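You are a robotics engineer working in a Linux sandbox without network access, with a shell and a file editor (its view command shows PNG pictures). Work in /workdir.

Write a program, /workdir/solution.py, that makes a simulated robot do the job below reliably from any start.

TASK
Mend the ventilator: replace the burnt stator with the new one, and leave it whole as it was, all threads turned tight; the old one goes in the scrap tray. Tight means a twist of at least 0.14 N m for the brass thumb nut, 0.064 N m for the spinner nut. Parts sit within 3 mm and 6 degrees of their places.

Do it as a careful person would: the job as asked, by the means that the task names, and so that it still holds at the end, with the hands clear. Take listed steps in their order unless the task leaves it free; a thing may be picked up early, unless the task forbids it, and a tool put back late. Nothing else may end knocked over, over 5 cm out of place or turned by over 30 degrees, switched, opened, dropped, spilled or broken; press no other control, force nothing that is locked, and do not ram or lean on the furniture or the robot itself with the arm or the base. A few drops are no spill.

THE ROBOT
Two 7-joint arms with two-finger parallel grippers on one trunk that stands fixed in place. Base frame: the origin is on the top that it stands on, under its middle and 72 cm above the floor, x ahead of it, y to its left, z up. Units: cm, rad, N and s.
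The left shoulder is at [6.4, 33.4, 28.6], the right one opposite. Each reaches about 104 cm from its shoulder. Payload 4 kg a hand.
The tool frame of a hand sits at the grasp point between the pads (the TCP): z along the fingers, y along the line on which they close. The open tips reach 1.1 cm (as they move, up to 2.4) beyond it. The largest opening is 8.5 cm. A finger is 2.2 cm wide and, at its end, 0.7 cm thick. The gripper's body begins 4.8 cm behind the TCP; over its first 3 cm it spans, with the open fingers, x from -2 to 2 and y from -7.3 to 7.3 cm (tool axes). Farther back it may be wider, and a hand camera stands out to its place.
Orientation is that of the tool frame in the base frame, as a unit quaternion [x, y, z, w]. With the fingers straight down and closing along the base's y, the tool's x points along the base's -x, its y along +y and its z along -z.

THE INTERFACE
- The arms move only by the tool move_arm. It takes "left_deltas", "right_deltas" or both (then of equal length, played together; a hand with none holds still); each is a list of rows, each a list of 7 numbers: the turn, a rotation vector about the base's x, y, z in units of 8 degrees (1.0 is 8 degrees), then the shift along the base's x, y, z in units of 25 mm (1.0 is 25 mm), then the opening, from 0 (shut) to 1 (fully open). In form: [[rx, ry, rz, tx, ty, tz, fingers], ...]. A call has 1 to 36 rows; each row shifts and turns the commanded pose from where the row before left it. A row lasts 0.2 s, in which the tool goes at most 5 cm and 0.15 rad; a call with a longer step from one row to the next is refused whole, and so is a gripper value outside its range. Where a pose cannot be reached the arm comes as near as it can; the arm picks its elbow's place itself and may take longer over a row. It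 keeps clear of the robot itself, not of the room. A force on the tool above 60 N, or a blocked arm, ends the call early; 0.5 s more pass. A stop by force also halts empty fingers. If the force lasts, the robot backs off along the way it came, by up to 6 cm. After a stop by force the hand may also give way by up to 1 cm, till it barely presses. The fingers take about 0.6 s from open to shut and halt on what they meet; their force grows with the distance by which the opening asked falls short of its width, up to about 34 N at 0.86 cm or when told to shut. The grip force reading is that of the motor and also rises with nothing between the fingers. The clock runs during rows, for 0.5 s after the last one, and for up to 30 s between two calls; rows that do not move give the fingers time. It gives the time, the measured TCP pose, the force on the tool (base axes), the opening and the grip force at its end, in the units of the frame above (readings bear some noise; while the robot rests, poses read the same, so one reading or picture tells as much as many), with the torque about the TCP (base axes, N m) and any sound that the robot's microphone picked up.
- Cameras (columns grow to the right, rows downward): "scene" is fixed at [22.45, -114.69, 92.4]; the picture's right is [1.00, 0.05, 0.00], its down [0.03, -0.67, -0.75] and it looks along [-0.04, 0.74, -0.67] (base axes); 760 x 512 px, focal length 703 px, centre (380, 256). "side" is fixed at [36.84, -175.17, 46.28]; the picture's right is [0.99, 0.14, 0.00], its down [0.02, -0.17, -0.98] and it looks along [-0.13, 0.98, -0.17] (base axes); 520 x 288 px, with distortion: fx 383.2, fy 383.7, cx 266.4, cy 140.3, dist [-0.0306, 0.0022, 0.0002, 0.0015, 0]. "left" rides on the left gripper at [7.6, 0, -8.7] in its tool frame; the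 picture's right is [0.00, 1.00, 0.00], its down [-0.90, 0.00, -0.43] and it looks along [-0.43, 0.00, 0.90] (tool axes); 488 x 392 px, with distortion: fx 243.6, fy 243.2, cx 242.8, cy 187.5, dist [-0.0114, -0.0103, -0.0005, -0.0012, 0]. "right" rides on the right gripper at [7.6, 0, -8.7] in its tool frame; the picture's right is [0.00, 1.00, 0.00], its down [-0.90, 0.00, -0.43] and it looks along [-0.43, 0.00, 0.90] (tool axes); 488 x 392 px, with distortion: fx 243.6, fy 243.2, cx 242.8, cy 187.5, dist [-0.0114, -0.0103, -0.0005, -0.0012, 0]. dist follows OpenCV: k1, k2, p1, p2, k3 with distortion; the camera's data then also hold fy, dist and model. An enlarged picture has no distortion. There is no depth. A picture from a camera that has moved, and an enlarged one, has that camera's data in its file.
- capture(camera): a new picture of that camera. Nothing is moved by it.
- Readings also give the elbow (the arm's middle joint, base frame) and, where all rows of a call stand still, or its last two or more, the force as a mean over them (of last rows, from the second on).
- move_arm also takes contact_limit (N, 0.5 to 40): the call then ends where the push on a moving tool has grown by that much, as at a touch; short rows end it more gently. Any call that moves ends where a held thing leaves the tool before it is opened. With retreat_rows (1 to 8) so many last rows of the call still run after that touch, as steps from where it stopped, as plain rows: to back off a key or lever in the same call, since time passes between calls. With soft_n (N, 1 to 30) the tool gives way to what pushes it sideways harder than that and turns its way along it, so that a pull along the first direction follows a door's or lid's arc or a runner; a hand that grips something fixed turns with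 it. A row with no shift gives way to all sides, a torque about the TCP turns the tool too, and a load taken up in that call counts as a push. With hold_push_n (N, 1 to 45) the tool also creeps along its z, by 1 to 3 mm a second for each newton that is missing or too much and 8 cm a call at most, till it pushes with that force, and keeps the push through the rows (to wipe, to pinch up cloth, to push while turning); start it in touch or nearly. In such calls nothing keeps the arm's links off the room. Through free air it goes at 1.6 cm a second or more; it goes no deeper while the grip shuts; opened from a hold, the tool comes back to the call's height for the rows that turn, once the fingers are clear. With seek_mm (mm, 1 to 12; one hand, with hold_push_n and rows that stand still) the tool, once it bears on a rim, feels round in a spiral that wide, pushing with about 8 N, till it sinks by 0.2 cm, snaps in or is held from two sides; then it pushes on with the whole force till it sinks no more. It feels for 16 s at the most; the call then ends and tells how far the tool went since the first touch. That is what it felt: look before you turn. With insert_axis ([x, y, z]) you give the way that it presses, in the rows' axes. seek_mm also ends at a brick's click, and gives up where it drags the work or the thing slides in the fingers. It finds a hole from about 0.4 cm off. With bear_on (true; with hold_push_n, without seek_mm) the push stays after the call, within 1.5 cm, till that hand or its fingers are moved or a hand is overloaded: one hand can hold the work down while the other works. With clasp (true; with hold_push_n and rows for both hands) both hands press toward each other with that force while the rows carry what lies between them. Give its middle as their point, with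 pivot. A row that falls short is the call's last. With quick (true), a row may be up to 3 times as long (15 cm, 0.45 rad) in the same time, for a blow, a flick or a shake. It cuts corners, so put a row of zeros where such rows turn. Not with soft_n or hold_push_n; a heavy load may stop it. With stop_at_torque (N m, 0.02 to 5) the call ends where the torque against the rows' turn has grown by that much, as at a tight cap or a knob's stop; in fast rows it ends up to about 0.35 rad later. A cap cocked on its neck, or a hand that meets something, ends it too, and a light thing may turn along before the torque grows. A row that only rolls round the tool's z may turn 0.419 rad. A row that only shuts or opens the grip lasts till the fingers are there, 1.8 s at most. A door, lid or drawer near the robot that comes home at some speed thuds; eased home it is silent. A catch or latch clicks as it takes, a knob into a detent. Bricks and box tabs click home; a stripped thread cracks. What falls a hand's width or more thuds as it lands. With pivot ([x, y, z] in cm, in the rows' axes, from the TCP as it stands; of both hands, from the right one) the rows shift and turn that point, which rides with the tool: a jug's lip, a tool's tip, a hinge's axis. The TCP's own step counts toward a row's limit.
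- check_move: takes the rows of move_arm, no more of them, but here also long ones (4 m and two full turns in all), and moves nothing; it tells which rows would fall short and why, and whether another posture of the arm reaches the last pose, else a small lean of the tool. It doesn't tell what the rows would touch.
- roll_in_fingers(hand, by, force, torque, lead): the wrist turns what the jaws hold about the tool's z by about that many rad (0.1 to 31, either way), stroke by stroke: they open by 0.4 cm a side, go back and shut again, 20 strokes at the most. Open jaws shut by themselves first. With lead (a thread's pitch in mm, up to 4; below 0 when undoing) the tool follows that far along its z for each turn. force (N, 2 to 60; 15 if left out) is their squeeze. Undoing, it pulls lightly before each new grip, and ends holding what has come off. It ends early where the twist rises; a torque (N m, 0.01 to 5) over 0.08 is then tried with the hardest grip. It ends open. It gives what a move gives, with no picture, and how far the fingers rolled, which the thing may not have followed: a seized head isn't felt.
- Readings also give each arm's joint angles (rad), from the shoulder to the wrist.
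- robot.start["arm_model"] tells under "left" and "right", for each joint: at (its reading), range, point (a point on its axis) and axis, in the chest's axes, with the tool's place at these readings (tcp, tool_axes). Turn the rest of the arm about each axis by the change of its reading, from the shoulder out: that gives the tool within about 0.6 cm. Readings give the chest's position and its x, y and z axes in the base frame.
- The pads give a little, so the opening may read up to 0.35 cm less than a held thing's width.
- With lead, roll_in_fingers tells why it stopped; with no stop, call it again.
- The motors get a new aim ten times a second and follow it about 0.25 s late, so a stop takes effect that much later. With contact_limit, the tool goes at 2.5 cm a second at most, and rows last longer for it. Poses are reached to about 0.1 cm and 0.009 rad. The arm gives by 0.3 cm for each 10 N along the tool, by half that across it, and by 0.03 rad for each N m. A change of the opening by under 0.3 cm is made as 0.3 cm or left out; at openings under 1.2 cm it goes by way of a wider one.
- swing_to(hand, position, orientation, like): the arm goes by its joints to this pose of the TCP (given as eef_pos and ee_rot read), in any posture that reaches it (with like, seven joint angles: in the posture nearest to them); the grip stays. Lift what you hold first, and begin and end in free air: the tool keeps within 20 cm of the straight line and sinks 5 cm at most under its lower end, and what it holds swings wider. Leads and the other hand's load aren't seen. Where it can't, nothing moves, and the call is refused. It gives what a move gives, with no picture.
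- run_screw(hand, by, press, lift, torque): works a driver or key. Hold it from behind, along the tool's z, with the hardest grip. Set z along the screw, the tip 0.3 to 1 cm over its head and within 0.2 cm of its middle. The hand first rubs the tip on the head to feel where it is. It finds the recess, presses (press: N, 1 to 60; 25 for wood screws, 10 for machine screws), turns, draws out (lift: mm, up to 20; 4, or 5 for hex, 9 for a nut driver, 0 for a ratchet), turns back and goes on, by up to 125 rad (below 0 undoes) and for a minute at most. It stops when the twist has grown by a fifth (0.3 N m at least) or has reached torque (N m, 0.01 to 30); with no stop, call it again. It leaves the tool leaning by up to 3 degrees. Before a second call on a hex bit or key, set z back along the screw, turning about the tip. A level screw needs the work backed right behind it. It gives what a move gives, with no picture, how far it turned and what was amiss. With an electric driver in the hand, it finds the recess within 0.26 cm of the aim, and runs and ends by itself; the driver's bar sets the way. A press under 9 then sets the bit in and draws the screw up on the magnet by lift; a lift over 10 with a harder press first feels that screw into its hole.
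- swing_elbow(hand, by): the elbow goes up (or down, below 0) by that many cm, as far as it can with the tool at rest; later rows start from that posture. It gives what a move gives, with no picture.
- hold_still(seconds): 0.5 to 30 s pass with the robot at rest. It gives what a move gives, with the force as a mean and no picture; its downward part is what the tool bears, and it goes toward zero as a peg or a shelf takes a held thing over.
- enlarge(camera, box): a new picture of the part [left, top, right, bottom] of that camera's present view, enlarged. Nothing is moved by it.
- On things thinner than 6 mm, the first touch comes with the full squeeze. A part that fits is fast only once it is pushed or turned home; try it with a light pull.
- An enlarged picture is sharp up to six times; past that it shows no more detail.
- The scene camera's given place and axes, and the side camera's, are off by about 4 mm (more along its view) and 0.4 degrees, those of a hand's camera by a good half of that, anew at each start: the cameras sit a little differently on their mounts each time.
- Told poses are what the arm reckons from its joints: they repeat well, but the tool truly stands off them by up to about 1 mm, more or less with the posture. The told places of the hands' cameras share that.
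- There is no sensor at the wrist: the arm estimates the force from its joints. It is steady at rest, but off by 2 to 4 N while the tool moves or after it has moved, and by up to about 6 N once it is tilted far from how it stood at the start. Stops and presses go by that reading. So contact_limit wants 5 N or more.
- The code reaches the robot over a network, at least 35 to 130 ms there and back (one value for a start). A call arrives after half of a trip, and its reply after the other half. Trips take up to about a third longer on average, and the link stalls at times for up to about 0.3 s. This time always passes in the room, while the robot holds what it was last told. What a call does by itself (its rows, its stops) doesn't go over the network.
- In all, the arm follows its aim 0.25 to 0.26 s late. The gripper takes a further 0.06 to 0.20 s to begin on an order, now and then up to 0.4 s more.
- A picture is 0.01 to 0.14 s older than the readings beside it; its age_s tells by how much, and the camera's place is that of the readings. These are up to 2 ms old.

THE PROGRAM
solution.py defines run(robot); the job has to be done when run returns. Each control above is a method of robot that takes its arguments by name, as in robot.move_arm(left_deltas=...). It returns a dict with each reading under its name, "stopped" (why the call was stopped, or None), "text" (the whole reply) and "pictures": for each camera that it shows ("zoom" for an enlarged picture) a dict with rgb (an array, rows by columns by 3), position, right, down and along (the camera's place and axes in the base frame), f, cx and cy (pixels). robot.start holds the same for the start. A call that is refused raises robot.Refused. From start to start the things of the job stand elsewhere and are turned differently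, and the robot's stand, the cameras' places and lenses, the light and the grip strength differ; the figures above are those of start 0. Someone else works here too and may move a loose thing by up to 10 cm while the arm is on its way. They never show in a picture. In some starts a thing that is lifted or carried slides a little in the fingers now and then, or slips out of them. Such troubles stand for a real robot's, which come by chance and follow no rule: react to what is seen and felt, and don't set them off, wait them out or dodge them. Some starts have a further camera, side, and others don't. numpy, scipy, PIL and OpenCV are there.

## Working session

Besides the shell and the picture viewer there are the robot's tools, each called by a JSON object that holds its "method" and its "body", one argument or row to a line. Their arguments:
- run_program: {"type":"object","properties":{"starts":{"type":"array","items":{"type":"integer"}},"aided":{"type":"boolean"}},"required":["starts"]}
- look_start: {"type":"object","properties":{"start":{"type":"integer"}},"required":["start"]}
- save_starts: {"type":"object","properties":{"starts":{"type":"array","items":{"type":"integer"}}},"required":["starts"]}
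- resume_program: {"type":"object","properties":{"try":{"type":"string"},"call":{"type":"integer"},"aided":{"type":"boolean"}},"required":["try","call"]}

Start 0 reads:
time: 0.0
left_eef_pos: [45.93, -2.45, 38.45]
left_ee_rot: [0.001, 1.0, 0.001, 0.0]
left_force: [0.5, 0.4, -0.6]
left_wrist_torque: [-0.06, 0.06, 0.01]
left_finger_gap: 8.51
left_grip_force: 0.1
left_joint angles: [0.714, 0.564, -0.026, 0.841, 0.016, 1.738, 2.41]
left_elbow: [23.32, 18.72, 64.2]
right_eef_pos: [49.93, -33.49, 24.43]
right_ee_rot: [0.0, 1.0, 0.001, 0.0]
right_force: [0.0, 0.0, 0.0]
right_wrist_torque: [0.0, 0.01, 0.0]
right_finger_gap: 8.51
right_grip_force: 0.1
right_joint angles: [-0.641, 0.552, -0.988, 1.59, 0.476, 1.26, 2.714]
right_elbow: [22.8, -46.61, 64.71]
chest position: [-0.01, 0.01, 28.58]
chest axes: [[1.0, 0.0, 0.0], [0.0, 1.0, 0.0], [0.0, 0.0, 1.0]]
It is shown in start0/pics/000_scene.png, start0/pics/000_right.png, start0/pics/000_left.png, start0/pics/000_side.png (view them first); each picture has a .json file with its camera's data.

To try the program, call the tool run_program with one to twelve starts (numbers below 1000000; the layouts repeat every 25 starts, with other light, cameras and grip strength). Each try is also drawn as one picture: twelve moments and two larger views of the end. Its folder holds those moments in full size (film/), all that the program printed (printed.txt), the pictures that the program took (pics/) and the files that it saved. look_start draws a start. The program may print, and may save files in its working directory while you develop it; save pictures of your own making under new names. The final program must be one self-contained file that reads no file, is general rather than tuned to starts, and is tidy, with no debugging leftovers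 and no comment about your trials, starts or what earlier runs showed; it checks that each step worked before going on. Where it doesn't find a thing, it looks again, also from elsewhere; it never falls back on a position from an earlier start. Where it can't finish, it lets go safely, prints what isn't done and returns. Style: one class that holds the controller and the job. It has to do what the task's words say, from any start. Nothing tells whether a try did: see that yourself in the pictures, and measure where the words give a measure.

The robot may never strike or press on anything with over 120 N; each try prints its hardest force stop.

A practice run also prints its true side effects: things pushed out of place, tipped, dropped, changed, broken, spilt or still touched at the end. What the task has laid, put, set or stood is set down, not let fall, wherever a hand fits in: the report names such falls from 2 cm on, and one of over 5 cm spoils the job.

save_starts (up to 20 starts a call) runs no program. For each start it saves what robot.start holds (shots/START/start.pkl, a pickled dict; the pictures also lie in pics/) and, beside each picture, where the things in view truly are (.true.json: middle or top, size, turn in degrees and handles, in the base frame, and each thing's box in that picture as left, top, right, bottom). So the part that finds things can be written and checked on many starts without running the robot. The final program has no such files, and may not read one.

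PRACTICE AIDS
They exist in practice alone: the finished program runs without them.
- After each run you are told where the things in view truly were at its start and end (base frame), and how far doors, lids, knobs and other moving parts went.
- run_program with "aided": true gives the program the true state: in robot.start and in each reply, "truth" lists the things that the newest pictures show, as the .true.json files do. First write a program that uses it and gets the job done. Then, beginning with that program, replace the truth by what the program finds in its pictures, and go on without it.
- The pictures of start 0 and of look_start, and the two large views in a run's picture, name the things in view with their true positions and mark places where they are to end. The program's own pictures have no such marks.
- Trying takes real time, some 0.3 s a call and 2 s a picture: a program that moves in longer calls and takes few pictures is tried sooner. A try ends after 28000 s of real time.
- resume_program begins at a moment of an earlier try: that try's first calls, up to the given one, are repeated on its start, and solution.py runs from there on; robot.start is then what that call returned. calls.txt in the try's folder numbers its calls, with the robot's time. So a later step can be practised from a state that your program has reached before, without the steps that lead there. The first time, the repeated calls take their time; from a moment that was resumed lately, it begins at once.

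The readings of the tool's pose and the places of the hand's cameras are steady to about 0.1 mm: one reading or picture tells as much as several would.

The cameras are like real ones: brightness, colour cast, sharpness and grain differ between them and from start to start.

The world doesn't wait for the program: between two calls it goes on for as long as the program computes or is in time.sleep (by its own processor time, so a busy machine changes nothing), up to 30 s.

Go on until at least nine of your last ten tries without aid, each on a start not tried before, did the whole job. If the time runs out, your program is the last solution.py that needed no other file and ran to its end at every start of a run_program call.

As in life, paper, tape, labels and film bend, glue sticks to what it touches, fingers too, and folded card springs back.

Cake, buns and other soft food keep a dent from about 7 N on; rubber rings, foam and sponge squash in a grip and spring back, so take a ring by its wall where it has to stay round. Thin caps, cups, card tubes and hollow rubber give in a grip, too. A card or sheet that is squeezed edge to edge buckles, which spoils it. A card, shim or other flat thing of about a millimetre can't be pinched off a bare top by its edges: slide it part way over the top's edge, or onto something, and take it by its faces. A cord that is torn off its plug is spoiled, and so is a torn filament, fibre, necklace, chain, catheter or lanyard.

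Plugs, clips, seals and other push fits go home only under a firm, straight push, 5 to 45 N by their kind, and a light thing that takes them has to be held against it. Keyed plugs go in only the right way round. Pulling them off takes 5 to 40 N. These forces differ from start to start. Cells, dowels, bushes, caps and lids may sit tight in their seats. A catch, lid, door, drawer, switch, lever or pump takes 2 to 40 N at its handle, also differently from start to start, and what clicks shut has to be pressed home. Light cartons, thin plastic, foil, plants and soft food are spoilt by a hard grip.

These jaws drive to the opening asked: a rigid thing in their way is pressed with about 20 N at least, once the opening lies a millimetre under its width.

```bash
cd /workdir && ls -laR . | head -50 && cat start0/pics/*.json; nproc; free -g; python3 -c "import cv2, scipy, numpy; print(cv2.__version__, scipy.__version__, numpy.__version__)"; python3 --version; pip list 2>/dev/null
```

```text
.:
total 16
drwxr-xr-x  4 agent agent 4096 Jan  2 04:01 .
drwxr-xr-x 22 root  root  4096 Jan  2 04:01 ..
drwxr-xr-x  2 agent agent 4096 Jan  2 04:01 pics
drwxr-xr-x  3 agent agent 4096 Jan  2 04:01 start0

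./pics:
total 8
drwxr-xr-x 2 agent agent 4096 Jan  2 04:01 .
drwxr-xr-x 4 agent agent 4096 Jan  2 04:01 ..

./start0:
total 12
drwxr-xr-x 3 agent agent 4096 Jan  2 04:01 .
drwxr-xr-x 4 agent agent 4096 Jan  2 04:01 ..
drwxr-xr-x 2 agent agent 4096 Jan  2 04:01 pics

./start0/pics:
total 1188
drwxr-xr-x 2 agent agent   4096 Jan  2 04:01 .
drwxr-xr-x 3 agent agent   4096 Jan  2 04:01 ..
-rw-r--r-- 1 agent agent    273 Jan  1  1970 000_left.json
-rw-r--r-- 1 agent agent 201857 Jan  1  1970 000_left.png
-rw-r--r-- 1 agent agent    272 Jan  1  1970 000_right.json
-rw-r--r-- 1 agent agent 255562 Jan  1  1970 000_right.png
-rw-r--r-- 1 agent agent    195 Jan  1  1970 000_scene.json
-rw-r--r-- 1 agent agent 493389 Jan  1  1970 000_scene.png
-rw-r--r-- 1 agent agent    274 Jan  1  1970 000_side.json
-rw-r--r-- 1 agent agent 230241 Jan  1  1970 000_side.png
{"position": [38.37, -2.58, 46.98], "right": [0.0021, 1.0, 0.0014], "down": [0.9025, -0.0025, 0.4308], "along": [0.4308, 0.0003, -0.9025], "f": 243.6, "cx": 242.8, "cy": 187.5, "fy": 243.2, "dist": [-0.0114, -0.0103, -0.0005, -0.0012, 0], "model": "radial", "age_s": 0.038}{"position": [42.32, -33.49, 33.11], "right": [0.0005, 1.0, 0.0009], "down": [0.902, -0.0009, 0.4317], "along": [0.4317, 0.0006, -0.902], "f": 243.6, "cx": 242.8, "cy": 187.5, "fy": 243.2, "dist": [-0.0114, -0.0103, -0.0005, -0.0012, 0], "model": "radial", "age_s": 0.015}{"position": [22.45, -114.69, 92.4], "right": [0.9989, 0.0473, 0.0], "down": [0.0315, -0.6655, -0.7458], "along": [-0.0353, 0.7449, -0.6662], "f": 703.4, "cx": 380.0, "cy": 256.0, "age_s": 0.101}{"position": [36.84, -175.17, 46.28], "right": [0.9908, 0.1357, 0.0], "down": [0.0235, -0.1715, -0.9849], "along": [-0.1336, 0.9758, -0.1731], "f": 383.2, "cx": 266.4, "cy": 140.3, "fy": 383.7, "dist":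 [-0.0306, 0.0022, 0.0002, 0.0015, 0], "model": "radial", "age_s": 0.051}2
               total        used        free      shared  buff/cache   available
Mem:               3           0           3           0           0           3
Swap:              0           0           0
4.12.0 1.16.1 2.3.5
Python 3.13.15
```

View /workdir/start0/pics/000_scene.png

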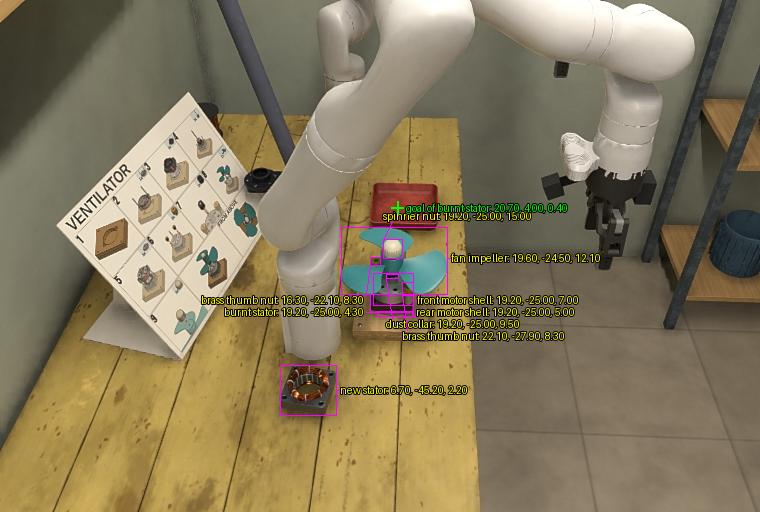

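View /workdir/start0/pics/000_right.png

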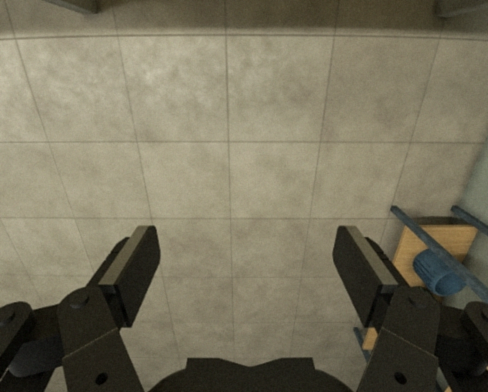

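View /workdir/start0/pics/000_left.png

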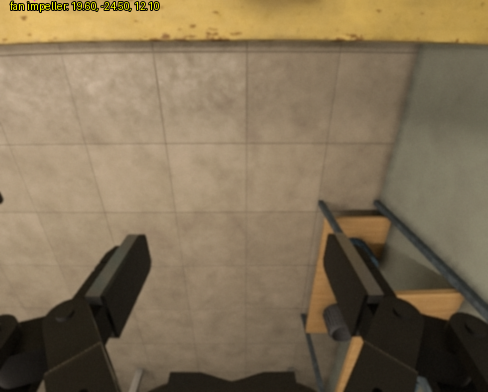

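View /workdir/start0/pics/000_side.png

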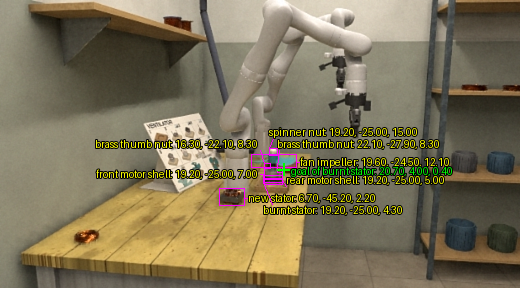

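{"method": "save_starts", "body": {
  "starts": [0,1,2,3,4,5,6,7,8,9,10,11,12]
}}

```text
shots/0: start.pkl, pics/000_scene.true.json, pics/000_right.true.json, pics/000_left.true.json, pics/000_side.true.json
shots/1: start.pkl, pics/000_scene.true.json, pics/000_right.true.json, pics/000_left.true.json, pics/000_side.true.json
shots/2: start.pkl, pics/000_scene.true.json, pics/000_right.true.json, pics/000_left.true.json, pics/000_side.true.json
shots/3: start.pkl, pics/000_scene.true.json, pics/000_right.true.json, pics/000_left.true.json, pics/000_side.true.json
shots/4: start.pkl, pics/000_scene.true.json, pics/000_right.true.json, pics/000_left.true.json, pics/000_side.true.json
shots/5: start.pkl, pics/000_scene.true.json, pics/000_right.true.json, pics/000_left.true.json, pics/000_side.true.json
shots/6: start.pkl, pics/000_scene.true.json, pics/000_right.true.json, pics/000_left.true.json, pics/000_side.true.json
shots/7: start.pkl, pics/000_scene.true.json, pics/000_right.true.json, pics/000_left.true.json, pics/000_side.true.json
shots/8: start.pkl, pics/000_scene.true.json, pics/000_right.true.json, pics/000_left.true.json, pics/000_side.true.json
shots/9: start.pkl, pics/000_scene.true.json, pics/000_right.true.json, pics/000_left.true.json, pics/000_side.true.json
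shots/10: start.pkl, pics/000_scene.true.json, pics/000_right.true.json, pics/000_left.true.json, pics/000_side.true.json
shots/11: start.pkl, pics/000_scene.true.json, pics/000_right.true.json, pics/000_left.true.json, pics/000_side.true.json
shots/12: start.pkl, pics/000_scene.true.json, pics/000_right.true.json, pics/000_left.true.json, pics/000_side.true.json
```

{"method": "look_start", "body": {
  "start": 1
}}

```text
time: 0.0
left_eef_pos: [54.3, 1.98, 34.92]
left_ee_rot: [0.0, 1.0, 0.0, 0.0]
left_force: [0.2, -0.4, -0.5]
left_wrist_torque: [0.05, 0.04, 0.01]
left_finger_gap: 8.51
left_grip_force: 0.1
left_joint angles: [0.524, 0.679, -0.119, 0.754, 0.075, 1.712, 2.536]
left_elbow: [29.09, 20.3, 61.42]
right_eef_pos: [42.48, -46.1, 33.72]
right_ee_rot: [0.0, 1.0, 0.0, 0.0]
right_force: [-0.1, 0.0, 0.0]
right_wrist_torque: [-0.01, -0.01, 0.01]
right_finger_gap: 8.51
right_grip_force: 0.0
right_joint angles: [0.349, 0.229, 0.89, 1.576, -0.18, 1.422, -2.585]
right_elbow: [15.69, -30.29, 69.4]
chest position: [-0.0, -0.01, 28.57]
chest axes: [[1.0, 0.0, 0.0], [0.0, 1.0, 0.0], [0.0, 0.0, 1.0]]
pictures: runs/002_start1/pics/000_scene.png, runs/002_start1/pics/000_right.png, runs/002_start1/pics/000_left.png, runs/002_start1/pics/000_side.png
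```

```bash
cd /workdir; ls shots/0 shots/0/pics; cat shots/0/pics/000_scene.true.json; python3 -c "
import pickle
s=pickle.load(open('shots/0/start.pkl','rb'))
for k,v in s.items():
    if k=='pictures':
        for c,p in v.items(): print(c,{kk:(vv if kk!='rgb' else vv.shape) for kk,vv in p.items()})
    else: print(k,repr(v))
"
```

```text
shots/0:
pics
start.pkl

shots/0/pics:
000_left.json
000_left.png
000_left.true.json
000_right.json
000_right.png
000_right.true.json
000_scene.json
000_scene.png
000_scene.true.json
000_side.json
000_side.png
000_side.true.json
{"time_s": 0.0, "things": [{"name": "rear motor shell", "centre": [19.2, -25.0, 5.0], "size": [7.4, 7.4, 7.6], "yaw": 90.0, "tilt": 0, "foot_top_z": [1.2, 8.8], "box": [377, 311, 412, 316]}, {"name": "new stator", "centre": [6.7, -45.2, 2.2], "size": [7.4, 7.4, 4.3], "yaw": 171.0, "tilt": 0, "foot_top_z": [0.0, 4.3], "box": [280, 365, 336, 415]}, {"name": "front motor shell", "centre": [19.2, -25.0, 7.0], "size": [7.4, 7.4, 3.6], "yaw": 90.0, "tilt": 0, "foot_top_z": [5.2, 8.8], "box": [373, 273, 413, 305]}, {"name": "fan impeller", "centre": [19.6, -24.5, 12.1], "size": [17.9, 18.0, 3.4], "yaw": 90.0, "tilt": 0, "foot_top_z": [10.4, 13.8], "box": [341, 227, 447, 294]}, {"name": "dust collar", "centre": [19.2, -25.0, 9.5], "size": [2.1, 2.1, 1.4], "yaw": 90.0, "tilt": 0, "foot_top_z": [8.8, 10.2], "box": [386, 274, 398, 278]}, {"name": "brass thumb nut", "centre": [22.1, -27.9, 8.3], "size": [2.2, 2.2, 1.8], "yaw": 90.0, "tilt": 0, "foot_top_z": [7.4, 9.2], "box": [402, 282, 413, 295]}, {"name": "brass thumb nut", "centre": [16.3, -22.1, 8.3], "size": [2.2, 2.2, 1.8], "yaw": 90.0, "tilt": 0, "foot_top_z": [7.4, 9.2], "box": [370, 257, 380, 265]}, {"name": "spinner nut", "centre": [19.2, -25.0, 15.0], "size":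 [3.2, 3.2, 2.3], "yaw": 90.0, "tilt": 0, "foot_top_z": [13.8, 16.1], "box": [383, 239, 402, 258]}, {"name": "burnt stator", "centre": [19.2, -25.0, 4.3], "size": [7.4, 7.4, 4.3], "yaw": 90.0, "tilt": 0, "foot_top_z": [2.2, 6.5], "box": [370, 294, 413, 312]}, {"name": "scrap tray", "top": [20.7, 4.0, 0.4], "size": [12.4, 12.4], "yaw": -90.0}]}stopped None
text 'time: 0.0\nleft_eef_pos: [45.93, -2.45, 38.45]\nleft_ee_rot: [0.001, 1.0, 0.001, 0.0]\nleft_force: [0.5, 0.4, -0.6]\nleft_wrist_torque: [-0.06, 0.06, 0.01]\nleft_finger_gap: 8.51\nleft_grip_force: 0.1\nleft_joint angles: [0.714, 0.564, -0.026, 0.841, 0.016, 1.738, 2.41]\nleft_elbow: [23.32, 18.72, 64.2]\nright_eef_pos: [49.93, -33.49, 24.43]\nright_ee_rot: [0.0, 1.0, 0.001, 0.0]\nright_force: [0.0, 0.0, 0.0]\nright_wrist_torque: [0.0, 0.01, 0.0]\nright_finger_gap: 8.51\nright_grip_force: 0.1\nright_joint angles: [-0.641, 0.552, -0.988, 1.59, 0.476, 1.26, 2.714]\nright_elbow: [22.8, -46.61, 64.71]\nchest position: [-0.01, 0.01, 28.58]\nchest axes: [[1.0, 0.0, 0.0], [0.0, 1.0, 0.0], [0.0, 0.0, 1.0]]'
time 0.0
left_eef_pos [45.93, -2.45, 38.45]
left_ee_rot [0.001, 1.0, 0.001, 0.0]
left_force [0.5, 0.4, -0.6]
left_wrist_torque [-0.06, 0.06, 0.01]
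left_finger_gap 8.51
left_grip_force 0.1
left_joint angles [0.714, 0.564, -0.026, 0.841, 0.016, 1.738, 2.41]
left_elbow [23.32, 18.72, 64.2]
right_eef_pos [49.93, -33.49, 24.43]
right_ee_rot [0.0, 1.0, 0.001, 0.0]
right_force [0.0, 0.0, 0.0]
right_wrist_torque [0.0, 0.01, 0.0]
right_finger_gap 8.51
right_grip_force 0.1
right_joint angles [-0.641, 0.552, -0.988, 1.59, 0.476, 1.26, 2.714]
right_elbow [22.8, -46.61, 64.71]
chest position [-0.01, 0.01, 28.58]
chest axes [[1.0, 0.0, 0.0], [0.0, 1.0, 0.0], [0.0, 0.0, 1.0]]
scene {'position': array([  22.45, -114.69,   92.4 ]), 'right': array([0.9989, 0.0473, 0.    ]), 'down': array([ 0.0315, -0.6655, -0.7458]), 'along': array([-0.0353,  0.7449, -0.6662]), 'f': 703.4, 'cx': 380.0, 'cy': 256.0, 'age_s': 0.101, 'rgb': (512, 760, 3)}
right {'position': array([ 42.32, -33.49,  33.11]), 'right': array([5.e-04, 1.e+00, 9.e-04]), 'down': array([ 9.020e-01, -9.000e-04,  4.317e-01]), 'along': array([ 4.317e-01,  6.000e-04, -9.020e-01]), 'f': 243.6, 'cx': 242.8, 'cy': 187.5, 'fy': 243.2, 'dist': array([-0.0114, -0.0103, -0.0005, -0.0012,  0.    ]), 'model': 'radial', 'age_s': 0.015, 'rgb': (392, 488, 3)}
left {'position': array([38.37, -2.58, 46.98]), 'right': array([0.0021, 1.    , 0.0014]), 'down': array([ 0.9025, -0.0025,  0.4308]), 'along': array([ 4.308e-01,  3.000e-04, -9.025e-01]), 'f': 243.6, 'cx': 242.8, 'cy': 187.5, 'fy': 243.2, 'dist': array([-0.0114, -0.0103, -0.0005, -0.0012,  0.    ]), 'model': 'radial', 'age_s': 0.038, 'rgb': (392, 488, 3)}
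side {'position': array([  36.84, -175.17,   46.28]), 'right': array([0.9908, 0.1357, 0.    ]), 'down': array([ 0.0235, -0.1715, -0.9849]), 'along': array([-0.1336,  0.9758, -0.1731]), 'f': 383.2, 'cx': 266.4, 'cy': 140.3, 'fy': 383.7, 'dist': array([-0.0306,  0.0022,  0.0002,  0.0015,  0.    ]), 'model': 'radial', 'age_s': 0.051, 'rgb': (288, 520, 3)}
arm_model {'left': {'at': [0.71314, 0.56322, -0.02566, 0.84142, 0.01501, 1.73835, 2.41047], 'range': [[-3.05433, 3.05433], [-2.19911, 2.19911], [-3.05433, 3.05433], [0.03491, 2.53073], [-3.05433, 3.05433], [-2.04204, 2.04204], [-3.05433, 3.05433]], 'point': [[6.0, 33.0, -12.83], [6.35, 33.41, 0.0], [15.26, 26.54, 17.79], [23.33, 18.72, 35.59], [38.19, 4.5, 39.05], [45.94, -2.5, 40.8], [45.93, -2.49, 24.05]], 'axis': [[0.0, 0.0, -1.0], [0.6542, 0.7563, 0.0], [0.4038, -0.3493, 0.8455], [0.6704, 0.7419, -0.0137], [0.7332, -0.6595, 0.1655], [0.6686, 0.7436, 0.0012], [-0.0001, 0.0017, -1.0]], 'slides': [False, False, False, False, False, False, False], 'tcp': [45.93, -2.46, 9.85], 'tool_axes': [[-1.0, 0.0013, 0.0001], [0.0013, 1.0, 0.0017], [-0.0001, 0.0017, -1.0]]}, 'right': {'at': [-0.64001, 0.5517, -0.98803, 1.59069, 0.47682, 1.25926, 2.71329], 'range': [[-3.05433, 3.05433], [-2.19911, 2.19911], [-3.05433, 3.05433], [0.03491, 2.53073], [-3.05433, 3.05433], [-2.04204, 2.04204], [-3.05433, 3.05433]], 'point': [[6.0, -33.0, -12.83], [5.68, -33.43, 0.0], [14.14, -40.53, 17.92], [22.83, -46.56, 36.12], [40.73, -37.75, 30.03], [49.9, -33.54, 26.8], [49.9, -33.51, 10.05]], 'axis': [[0.0, 0.0, 1.0], [0.5971, 0.8021, 0.0], [-0.4204, 0.313, -0.8516], [-0.2418, 0.8661, 0.4376], [-0.866, -0.396, 0.3054], [-0.4157, 0.9095, 0.0007], [-0.0008, -0.0011, 1.0]], 'slides': [False, False, False, False, False, False, False], 'tcp': [49.91, -33.49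, -4.15], 'tool_axes': [[-1.0, -0.0005, -0.0008], [-0.0005, 1.0, 0.0011], [0.0008, 0.0011, -1.0]]}}
```

View /workdir/runs/002_start1/pics/000_scene.png

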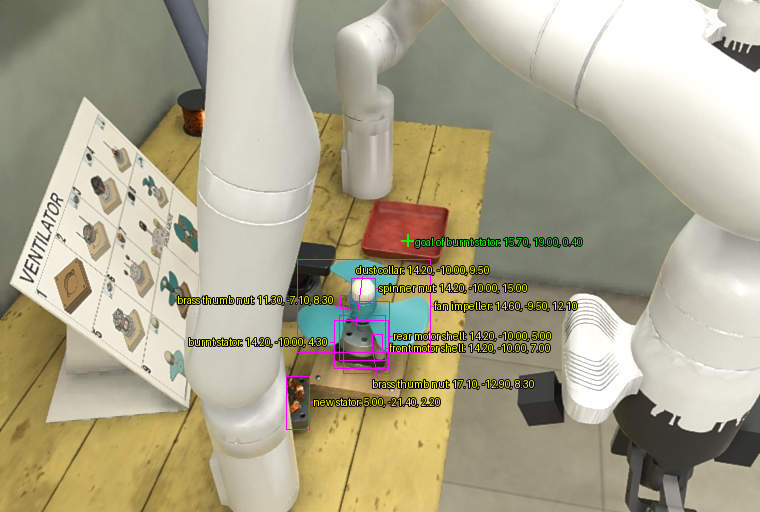

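```bash
cd /workdir && python3 -c "
import pickle,json,glob
for i in range(13):
    s=pickle.load(open(f'shots/{i}/start.pkl','rb'))
    th={}
    for f in glob.glob(f'shots/{i}/pics/*.true.json'):
        for t in json.load(open(f))['things']:
            th[t['name']+str(t.get('centre',''))]=t
    print('==',i,list(s['pictures']),s['left_eef_pos'],s['right_eef_pos'],s['pictures']['scene']['position'],s['pictures']['scene']['f'],s['pictures']['scene']['rgb'].shape,s['pictures']['right']['f'],s['pictures']['right']['rgb'].shape, s['arm_model']['right']['point'][0])
    for t in th.values():
        print('   ',t['name'],t.get('centre',t.get('top')),t['size'],t['yaw'],t.get('foot_top_z'))
"
python3 -c "
from PIL import Image
import pickle
W=Image.new('RGB',(760*3,512*2))
for k in range(2):
  for i in range(6):
    s=pickle.load(open(f'/workdir/shots/{i+1+6*k}/start.pkl','rb'))
    W.paste(Image.fromarray(s['pictures']['scene']['rgb']).resize((760,512)),(760*(i%3),512*(i//3)))
  W.save(f'/workdir/pics/m{k}.png')
"
```

```text
== 0 ['scene', 'right', 'left', 'side'] [45.93, -2.45, 38.45] [49.93, -33.49, 24.43] [  22.45 -114.69   92.4 ] 703.4 (512, 760, 3) 243.6 (392, 488, 3) [6.0, -33.0, -12.83]
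    rear motor shell [19.2, -25.0, 5.0] [7.4, 7.4, 7.6] 90.0 [1.2, 8.8]
    new stator [6.7, -45.2, 2.2] [7.4, 7.4, 4.3] 171.0 [0.0, 4.3]
    front motor shell [19.2, -25.0, 7.0] [7.4, 7.4, 3.6] 90.0 [5.2, 8.8]
    fan impeller [19.6, -24.5, 12.1] [17.9, 18.0, 3.4] 90.0 [10.4, 13.8]
    dust collar [19.2, -25.0, 9.5] [2.1, 2.1, 1.4] 90.0 [8.8, 10.2]
    brass thumb nut [22.1, -27.9, 8.3] [2.2, 2.2, 1.8] 90.0 [7.4, 9.2]
    brass thumb nut [16.3, -22.1, 8.3] [2.2, 2.2, 1.8] 90.0 [7.4, 9.2]
    spinner nut [19.2, -25.0, 15.0] [3.2, 3.2, 2.3] 90.0 [13.8, 16.1]
    burnt stator [19.2, -25.0, 4.3] [7.4, 7.4, 4.3] 90.0 [2.2, 6.5]
    scrap tray [20.7, 4.0, 0.4] [12.4, 12.4] -90.0 None
== 1 ['scene', 'right', 'left', 'side'] [54.3, 1.98, 34.92] [42.48, -46.1, 33.72] [ 28.98 -76.25  81.8 ] 703.4 (512, 760, 3) 243.6 (392, 488, 3) [6.0, -33.0, -12.83]
    rear motor shell [14.2, -10.0, 5.0] [7.4, 7.4, 7.6] 90.0 [1.2, 8.8]
    new stator [5.0, -21.4, 2.2] [7.4, 7.4, 4.3] 107.0 [0.0, 4.3]
    front motor shell [14.2, -10.0, 7.0] [7.4, 7.4, 3.6] 90.0 [5.2, 8.8]
    fan impeller [14.6, -9.5, 12.1] [17.9, 18.0, 3.4] 90.0 [10.4, 13.8]
    dust collar [14.2, -10.0, 9.5] [2.1, 2.1, 1.4] 90.0 [8.8, 10.2]
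    brass thumb nut [17.1, -12.9, 8.3] [2.2, 2.2, 1.8] 90.0 [7.4, 9.2]
    brass thumb nut [11.3, -7.1, 8.3] [2.2, 2.2, 1.8] 90.0 [7.4, 9.2]
    spinner nut [14.2, -10.0, 15.0] [3.2, 3.2, 2.3] 90.0 [13.8, 16.1]
    burnt stator [14.2, -10.0, 4.3] [7.4, 7.4, 4.3] 90.0 [2.2, 6.5]
    scrap tray [15.7, 19.0, 0.4] [12.4, 12.4] -90.0 None
== 2 ['scene', 'right', 'left', 'side'] [54.25, -3.97, 28.92] [40.44, -49.67, 31.77] [ 34.45 -95.62  49.43] 703.4 (512, 760, 3) 243.6 (392, 488, 3) [6.0, -33.0, -12.83]
    rear motor shell [19.2, -15.0, 5.0] [7.4, 7.4, 7.6] 90.0 [1.2, 8.8]
    new stator [17.6, -30.2, 2.2] [7.4, 7.4, 4.3] -14.0 [0.0, 4.3]
    front motor shell [19.2, -15.0, 7.0] [7.4, 7.4, 3.6] 90.0 [5.2, 8.8]
    fan impeller [19.6, -14.5, 12.1] [17.9, 18.0, 3.4] 90.0 [10.4, 13.8]
    dust collar [19.2, -15.0, 9.5] [2.1, 2.1, 1.4] 90.0 [8.8, 10.2]
    brass thumb nut [22.1, -17.9, 8.3] [2.2, 2.2, 1.8] 90.0 [7.4, 9.2]
    brass thumb nut [16.3, -12.1, 8.3] [2.2, 2.2, 1.8] 90.0 [7.4, 9.2]
    spinner nut [19.2, -15.0, 15.0] [3.2, 3.2, 2.3] 90.0 [13.8, 16.1]
    burnt stator [19.2, -15.0, 4.3] [7.4, 7.4, 4.3] 90.0 [2.2, 6.5]
    scrap tray [20.7, 14.0, 0.4] [12.4, 12.4] -90.0 None
== 3 ['scene', 'right', 'left', 'side'] [37.17, 50.52, 39.22] [37.48, 3.01, 37.47] [ 66.03 -74.3   42.01] 703.4 (512, 760, 3) 243.6 (392, 488, 3) [6.0, -33.0, -12.83]
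    rear motor shell [19.2, 25.0, 5.0] [7.4, 7.4, 7.6] 90.0 [1.2, 8.8]
    new stator [1.8, 12.5, 2.2] [7.4, 7.4, 4.3] 166.0 [0.0, 4.3]
    cage rotor [19.2, 25.0, 7.6] [4.3, 4.3, 12.4] 90.0 [1.4, 13.8]
    front motor shell [19.2, 25.0, 7.0] [7.4, 7.4, 3.6] 90.0 [5.2, 8.8]
    fan impeller [19.6, 25.5, 12.1] [17.9, 18.0, 3.4] 90.0 [10.4, 13.8]
    dust collar [19.2, 25.0, 9.5] [2.1, 2.1, 1.4] 90.0 [8.8, 10.2]
    brass thumb nut [22.2, 22.0, 8.3] [2.2, 2.2, 1.8] 90.0 [7.4, 9.2]
    brass thumb nut [16.3, 27.9, 8.3] [2.2, 2.2, 1.8] 90.0 [7.4, 9.2]
    spinner nut [19.2, 25.0, 15.0] [3.2, 3.2, 2.3] 90.0 [13.8, 16.1]
    burnt stator [19.2, 25.0, 4.3] [7.4, 7.4, 4.3] 90.0 [2.2, 6.5]
    scrap tray [20.7, 54.0, 0.4] [12.4, 12.4] -90.0 None
    scrap tray [20.7, 54.0, 1.3] [14.0, 14.0, 2.5] 90.0 [0.0, 2.5]
== 4 ['scene', 'right', 'left', 'side'] [54.28, 1.59, 32.18] [44.33, -41.51, 39.59] [ 16.21 -95.74  43.27] 637.9 (512, 760, 3) 243.6 (392, 488, 3) [6.0, -33.0, -12.83]
    rear motor shell [14.2, -10.0, 5.0] [7.4, 7.4, 7.6] 90.0 [1.2, 8.8]
    new stator [-2.8, -12.8, 2.2] [7.4, 7.4, 4.3] 62.0 [0.0, 4.3]
    front motor shell [14.2, -10.0, 7.0] [7.4, 7.4, 3.6] 90.0 [5.2, 8.8]
    fan impeller [14.6, -9.5, 12.1] [17.9, 18.0, 3.4] 90.0 [10.4, 13.8]
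    dust collar [14.2, -10.0, 9.5] [2.1, 2.1, 1.4] 90.0 [8.8, 10.2]
    brass thumb nut [17.1, -12.9, 8.3] [2.2, 2.2, 1.8] 90.0 [7.4, 9.2]
    brass thumb nut [11.3, -7.1, 8.3] [2.2, 2.2, 1.8] 90.0 [7.4, 9.2]
    spinner nut [14.2, -10.0, 15.0] [3.2, 3.2, 2.3] 90.0 [13.8, 16.1]
    burnt stator [14.2, -10.0, 4.3] [7.4, 7.4, 4.3] 90.0 [2.2, 6.5]
    scrap tray [15.7, 19.0, 0.4] [12.4, 12.4] -90.0 None
== 5 ['scene', 'right', 'left', 'side'] [45.92, -1.76, 41.36] [49.85, -33.47, 24.39] [ 52.62 -94.9   44.12] 640.5 (512, 760, 3) 243.6 (392, 488, 3) [6.0, -33.0, -12.83]
    rear motor shell [19.2, -25.0, 5.0] [7.4, 7.4, 7.6] 90.0 [1.2, 8.8]
    new stator [18.1, -44.1, 2.2] [7.4, 7.4, 4.3] -130.0 [0.0, 4.3]
    front motor shell [19.2, -25.0, 7.0] [7.4, 7.4, 3.6] 90.0 [5.2, 8.8]
    fan impeller [19.6, -24.5, 12.1] [17.9, 18.0, 3.4] 90.0 [10.4, 13.8]
    dust collar [19.2, -25.0, 9.5] [2.1, 2.1, 1.4] 90.0 [8.8, 10.2]
    brass thumb nut [22.1, -27.9, 8.3] [2.2, 2.2, 1.8] 90.0 [7.4, 9.2]
    brass thumb nut [16.3, -22.1, 8.3] [2.2, 2.2, 1.8] 90.0 [7.4, 9.2]
    spinner nut [19.2, -25.0, 15.0] [3.2, 3.2, 2.3] 90.0 [13.8, 16.1]
    burnt stator [19.2, -25.0, 4.3] [7.4, 7.4, 4.3] 90.0 [2.2, 6.5]
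    scrap tray [20.7, 4.0, 0.4] [12.4, 12.4] -90.0 None
== 6 ['scene', 'right', 'left', 'side'] [38.66, 53.15, 39.89] [45.88, 3.2, 36.89] [ 37.98 -51.6   42.29] 671.9 (512, 760, 3) 243.6 (392, 488, 3) [6.0, -33.0, -12.83]
    rear motor shell [19.2, 25.0, 5.0] [7.4, 7.4, 7.6] 90.0 [1.2, 8.8]
    new stator [17.4, 8.5, 2.2] [7.4, 7.4, 4.3] 115.0 [0.0, 4.3]
    cage rotor [19.2, 25.0, 7.6] [4.3, 4.3, 12.4] 90.0 [1.4, 13.8]
    front motor shell [19.2, 25.0, 7.0] [7.4, 7.4, 3.6] 90.0 [5.2, 8.8]
    fan impeller [19.6, 25.5, 12.1] [17.9, 18.0, 3.4] 90.0 [10.4, 13.8]
    dust collar [19.2, 25.0, 9.5] [2.1, 2.1, 1.4] 90.0 [8.8, 10.2]
    brass thumb nut [22.2, 22.0, 8.3] [2.2, 2.2, 1.8] 90.0 [7.4, 9.2]
    brass thumb nut [16.3, 27.9, 8.3] [2.2, 2.2, 1.8] 90.0 [7.4, 9.2]
    spinner nut [19.2, 25.0, 15.0] [3.2, 3.2, 2.3] 90.0 [13.8, 16.1]
    burnt stator [19.2, 25.0, 4.3] [7.4, 7.4, 4.3] 90.0 [2.2, 6.5]
    scrap tray [20.7, 54.0, 0.4] [12.4, 12.4] -90.0 None
    scrap tray [20.7, 54.0, 1.3] [14.0, 14.0, 2.5] 90.0 [0.0, 2.5]
== 7 ['scene', 'right', 'left', 'side'] [45.84, -3.56, 39.83] [40.7, -47.7, 37.25] [ 41.86 -92.52  54.49] 703.4 (512, 760, 3) 243.6 (392, 488, 3) [6.0, -33.0, -12.83]
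    rear motor shell [14.2, -10.0, 5.0] [7.4, 7.4, 7.6] 90.0 [1.2, 8.8]
    new stator [2.8, -21.0, 2.2] [7.4, 7.4, 4.3] 103.0 [0.0, 4.3]
    front motor shell [14.2, -10.0, 7.0] [7.4, 7.4, 3.6] 90.0 [5.2, 8.8]
    fan impeller [14.6, -9.5, 12.1] [17.9, 18.0, 3.4] 90.0 [10.4, 13.8]
    dust collar [14.2, -10.0, 9.5] [2.1, 2.1, 1.4] 90.0 [8.8, 10.2]
    brass thumb nut [17.1, -13.0, 8.3] [2.2, 2.2, 1.8] 90.0 [7.4, 9.2]
    brass thumb nut [11.2, -7.1, 8.3] [2.2, 2.2, 1.8] 90.0 [7.4, 9.2]
    spinner nut [14.2, -10.0, 15.0] [3.2, 3.2, 2.3] 90.0 [13.8, 16.1]
    burnt stator [14.2, -10.0, 4.3] [7.4, 7.4, 4.3] 90.0 [2.2, 6.5]
    scrap tray [15.7, 19.0, 0.4] [12.4, 12.4] -90.0 None
== 8 ['scene', 'right', 'left', 'side'] [45.84, -3.7, 41.3] [39.69, -48.57, 37.94] [70.66 53.53 56.21] 632.1 (512, 760, 3) 243.6 (392, 488, 3) [6.0, -33.0, -12.83]
    rear motor shell [14.2, -10.0, 5.0] [7.4, 7.4, 7.6] 90.0 [1.2, 8.8]
    new stator [18.9, -30.2, 2.2] [7.4, 7.4, 4.3] 135.0 [0.0, 4.3]
    front motor shell [14.2, -10.0, 7.0] [7.4, 7.4, 3.6] 90.0 [5.2, 8.8]
    fan impeller [14.6, -9.5, 12.1] [17.9, 18.0, 3.4] 90.0 [10.4, 13.8]
    dust collar [14.2, -10.0, 9.5] [2.1, 2.1, 1.4] 90.0 [8.8, 10.2]
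    brass thumb nut [17.1, -12.9, 8.3] [2.2, 2.2, 1.8] 90.0 [7.4, 9.2]
    spinner nut [14.2, -10.0, 15.0] [3.2, 3.2, 2.3] 90.0 [13.8, 16.1]
    burnt stator [14.2, -10.0, 4.3] [7.4, 7.4, 4.3] 90.0 [2.2, 6.5]
    scrap tray [15.7, 19.0, 0.4] [12.4, 12.4] -90.0 None
== 9 ['scene', 'right', 'left', 'side'] [45.75, -4.83, 41.21] [35.13, -51.3, 38.33] [59.97 60.72 37.23] 670.8 (512, 760, 3) 243.6 (392, 488, 3) [6.0, -33.0, -12.83]
    rear motor shell [9.2, -15.0, 5.0] [7.4, 7.4, 7.6] 90.0 [1.2, 8.8]
    new stator [-6.2, -40.8, 2.2] [7.4, 7.4, 4.3] 127.0 [0.0, 4.3]
    front motor shell [9.2, -15.0, 7.0] [7.4, 7.4, 3.6] 90.0 [5.2, 8.8]
    fan impeller [9.6, -14.5, 12.1] [17.9, 18.0, 3.4] 90.0 [10.4, 13.8]
    dust collar [9.2, -15.0, 9.5] [2.1, 2.1, 1.4] 90.0 [8.8, 10.2]
    brass thumb nut [12.1, -18.0, 8.3] [2.2, 2.2, 1.8] 90.0 [7.4, 9.2]
    brass thumb nut [6.2, -12.1, 8.3] [2.2, 2.2, 1.8] 90.0 [7.4, 9.2]
    spinner nut [9.2, -15.0, 15.0] [3.2, 3.2, 2.3] 90.0 [13.8, 16.1]
    burnt stator [9.2, -15.0, 4.3] [7.4, 7.4, 4.3] 90.0 [2.2, 6.5]
    scrap tray [10.7, 14.0, 0.4] [12.4, 12.4] -90.0 None
== 10 ['scene', 'right', 'left', 'side'] [45.44, -6.98, 36.76] [41.39, -47.12, 34.47] [  38.07 -108.49   99.44] 703.4 (512, 760, 3) 243.6 (392, 488, 3) [6.0, -33.0, -12.83]
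    rear motor shell [19.2, -15.0, 5.0] [7.4, 7.4, 7.6] 90.0 [1.2, 8.8]
    new stator [10.3, -43.9, 2.2] [7.4, 7.4, 4.3] 155.0 [0.0, 4.3]
    front motor shell [19.2, -15.0, 7.0] [7.4, 7.4, 3.6] 90.0 [5.2, 8.8]
    fan impeller [19.6, -14.5, 12.1] [17.9, 18.0, 3.4] 90.0 [10.4, 13.8]
    dust collar [19.2, -15.0, 9.5] [2.1, 2.1, 1.4] 90.0 [8.8, 10.2]
    brass thumb nut [22.1, -17.9, 8.3] [2.2, 2.2, 1.8] 90.0 [7.4, 9.2]
    brass thumb nut [16.3, -12.1, 8.3] [2.2, 2.2, 1.8] 90.0 [7.4, 9.2]
    spinner nut [19.2, -15.0, 15.0] [3.2, 3.2, 2.3] 90.0 [13.8, 16.1]
    burnt stator [19.2, -15.0, 4.3] [7.4, 7.4, 4.3] 90.0 [2.2, 6.5]
    scrap tray [20.7, 14.0, 0.4] [12.4, 12.4] -90.0 None
== 11 ['scene', 'right', 'left', 'side'] [54.16, -4.28, 32.9] [35.37, -46.81, 36.62] [  10.34 -114.33   90.08] 703.4 (512, 760, 3) 243.6 (392, 488, 3) [6.0, -33.0, -12.83]
    rear motor shell [19.2, -15.0, 5.0] [7.4, 7.4, 7.6] 90.0 [1.2, 8.8]
    new stator [19.1, -34.1, 2.2] [7.4, 7.4, 4.3] -87.0 [0.0, 4.3]
    cage rotor [19.2, -15.0, 7.6] [4.3, 4.3, 12.4] 90.0 [1.4, 13.8]
    front motor shell [19.2, -15.0, 7.0] [7.4, 7.4, 3.6] 90.0 [5.2, 8.8]
    fan impeller [19.6, -14.5, 12.1] [17.9, 18.0, 3.4] 90.0 [10.4, 13.8]
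    dust collar [19.2, -15.0, 9.5] [2.1, 2.1, 1.4] 90.0 [8.8, 10.2]
    brass thumb nut [22.1, -18.0, 8.3] [2.2, 2.2, 1.8] 90.0 [7.4, 9.2]
    brass thumb nut [16.2, -12.1, 8.3] [2.2, 2.2, 1.8] 90.0 [7.4, 9.2]
    spinner nut [19.2, -15.0, 15.0] [3.2, 3.2, 2.3] 90.0 [13.8, 16.1]
    burnt stator [19.2, -15.0, 4.3] [7.4, 7.4, 4.3] 90.0 [2.2, 6.5]
    scrap tray [20.7, 14.0, 0.4] [12.4, 12.4] -90.0 None
== 12 ['scene', 'right', 'left', 'side'] [54.32, -1.2, 28.84] [49.88, -33.55, 28.78] [  31.74 -129.88   81.78] 703.4 (512, 760, 3) 243.6 (392, 488, 3) [6.0, -33.0, -12.83]
    rear motor shell [19.2, -25.0, 5.0] [7.4, 7.4, 7.6] 90.0 [1.2, 8.8]
    new stator [21.3, -54.1, 2.2] [7.4, 7.4, 4.3] -16.0 [0.0, 4.3]
    front motor shell [19.2, -25.0, 7.0] [7.4, 7.4, 3.6] 90.0 [5.2, 8.8]
    fan impeller [19.6, -24.5, 12.1] [17.9, 18.0, 3.4] 90.0 [10.4, 13.8]
    dust collar [19.2, -25.0, 9.5] [2.1, 2.1, 1.4] 90.0 [8.8, 10.2]
    brass thumb nut [22.1, -27.9, 8.3] [2.2, 2.2, 1.8] 90.0 [7.4, 9.2]
    brass thumb nut [16.3, -22.1, 8.3] [2.2, 2.2, 1.8] 90.0 [7.4, 9.2]
    spinner nut [19.2, -25.0, 15.0] [3.2, 3.2, 2.3] 90.0 [13.8, 16.1]
    burnt stator [19.2, -25.0, 4.3] [7.4, 7.4, 4.3] 90.0 [2.2, 6.5]
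    scrap tray [20.7, 4.0, 0.4] [12.4, 12.4] -90.0 None
    scrap tray [20.7, 4.0, 1.3] [14.0, 14.0, 2.5] 90.0 [0.0, 2.5]
```

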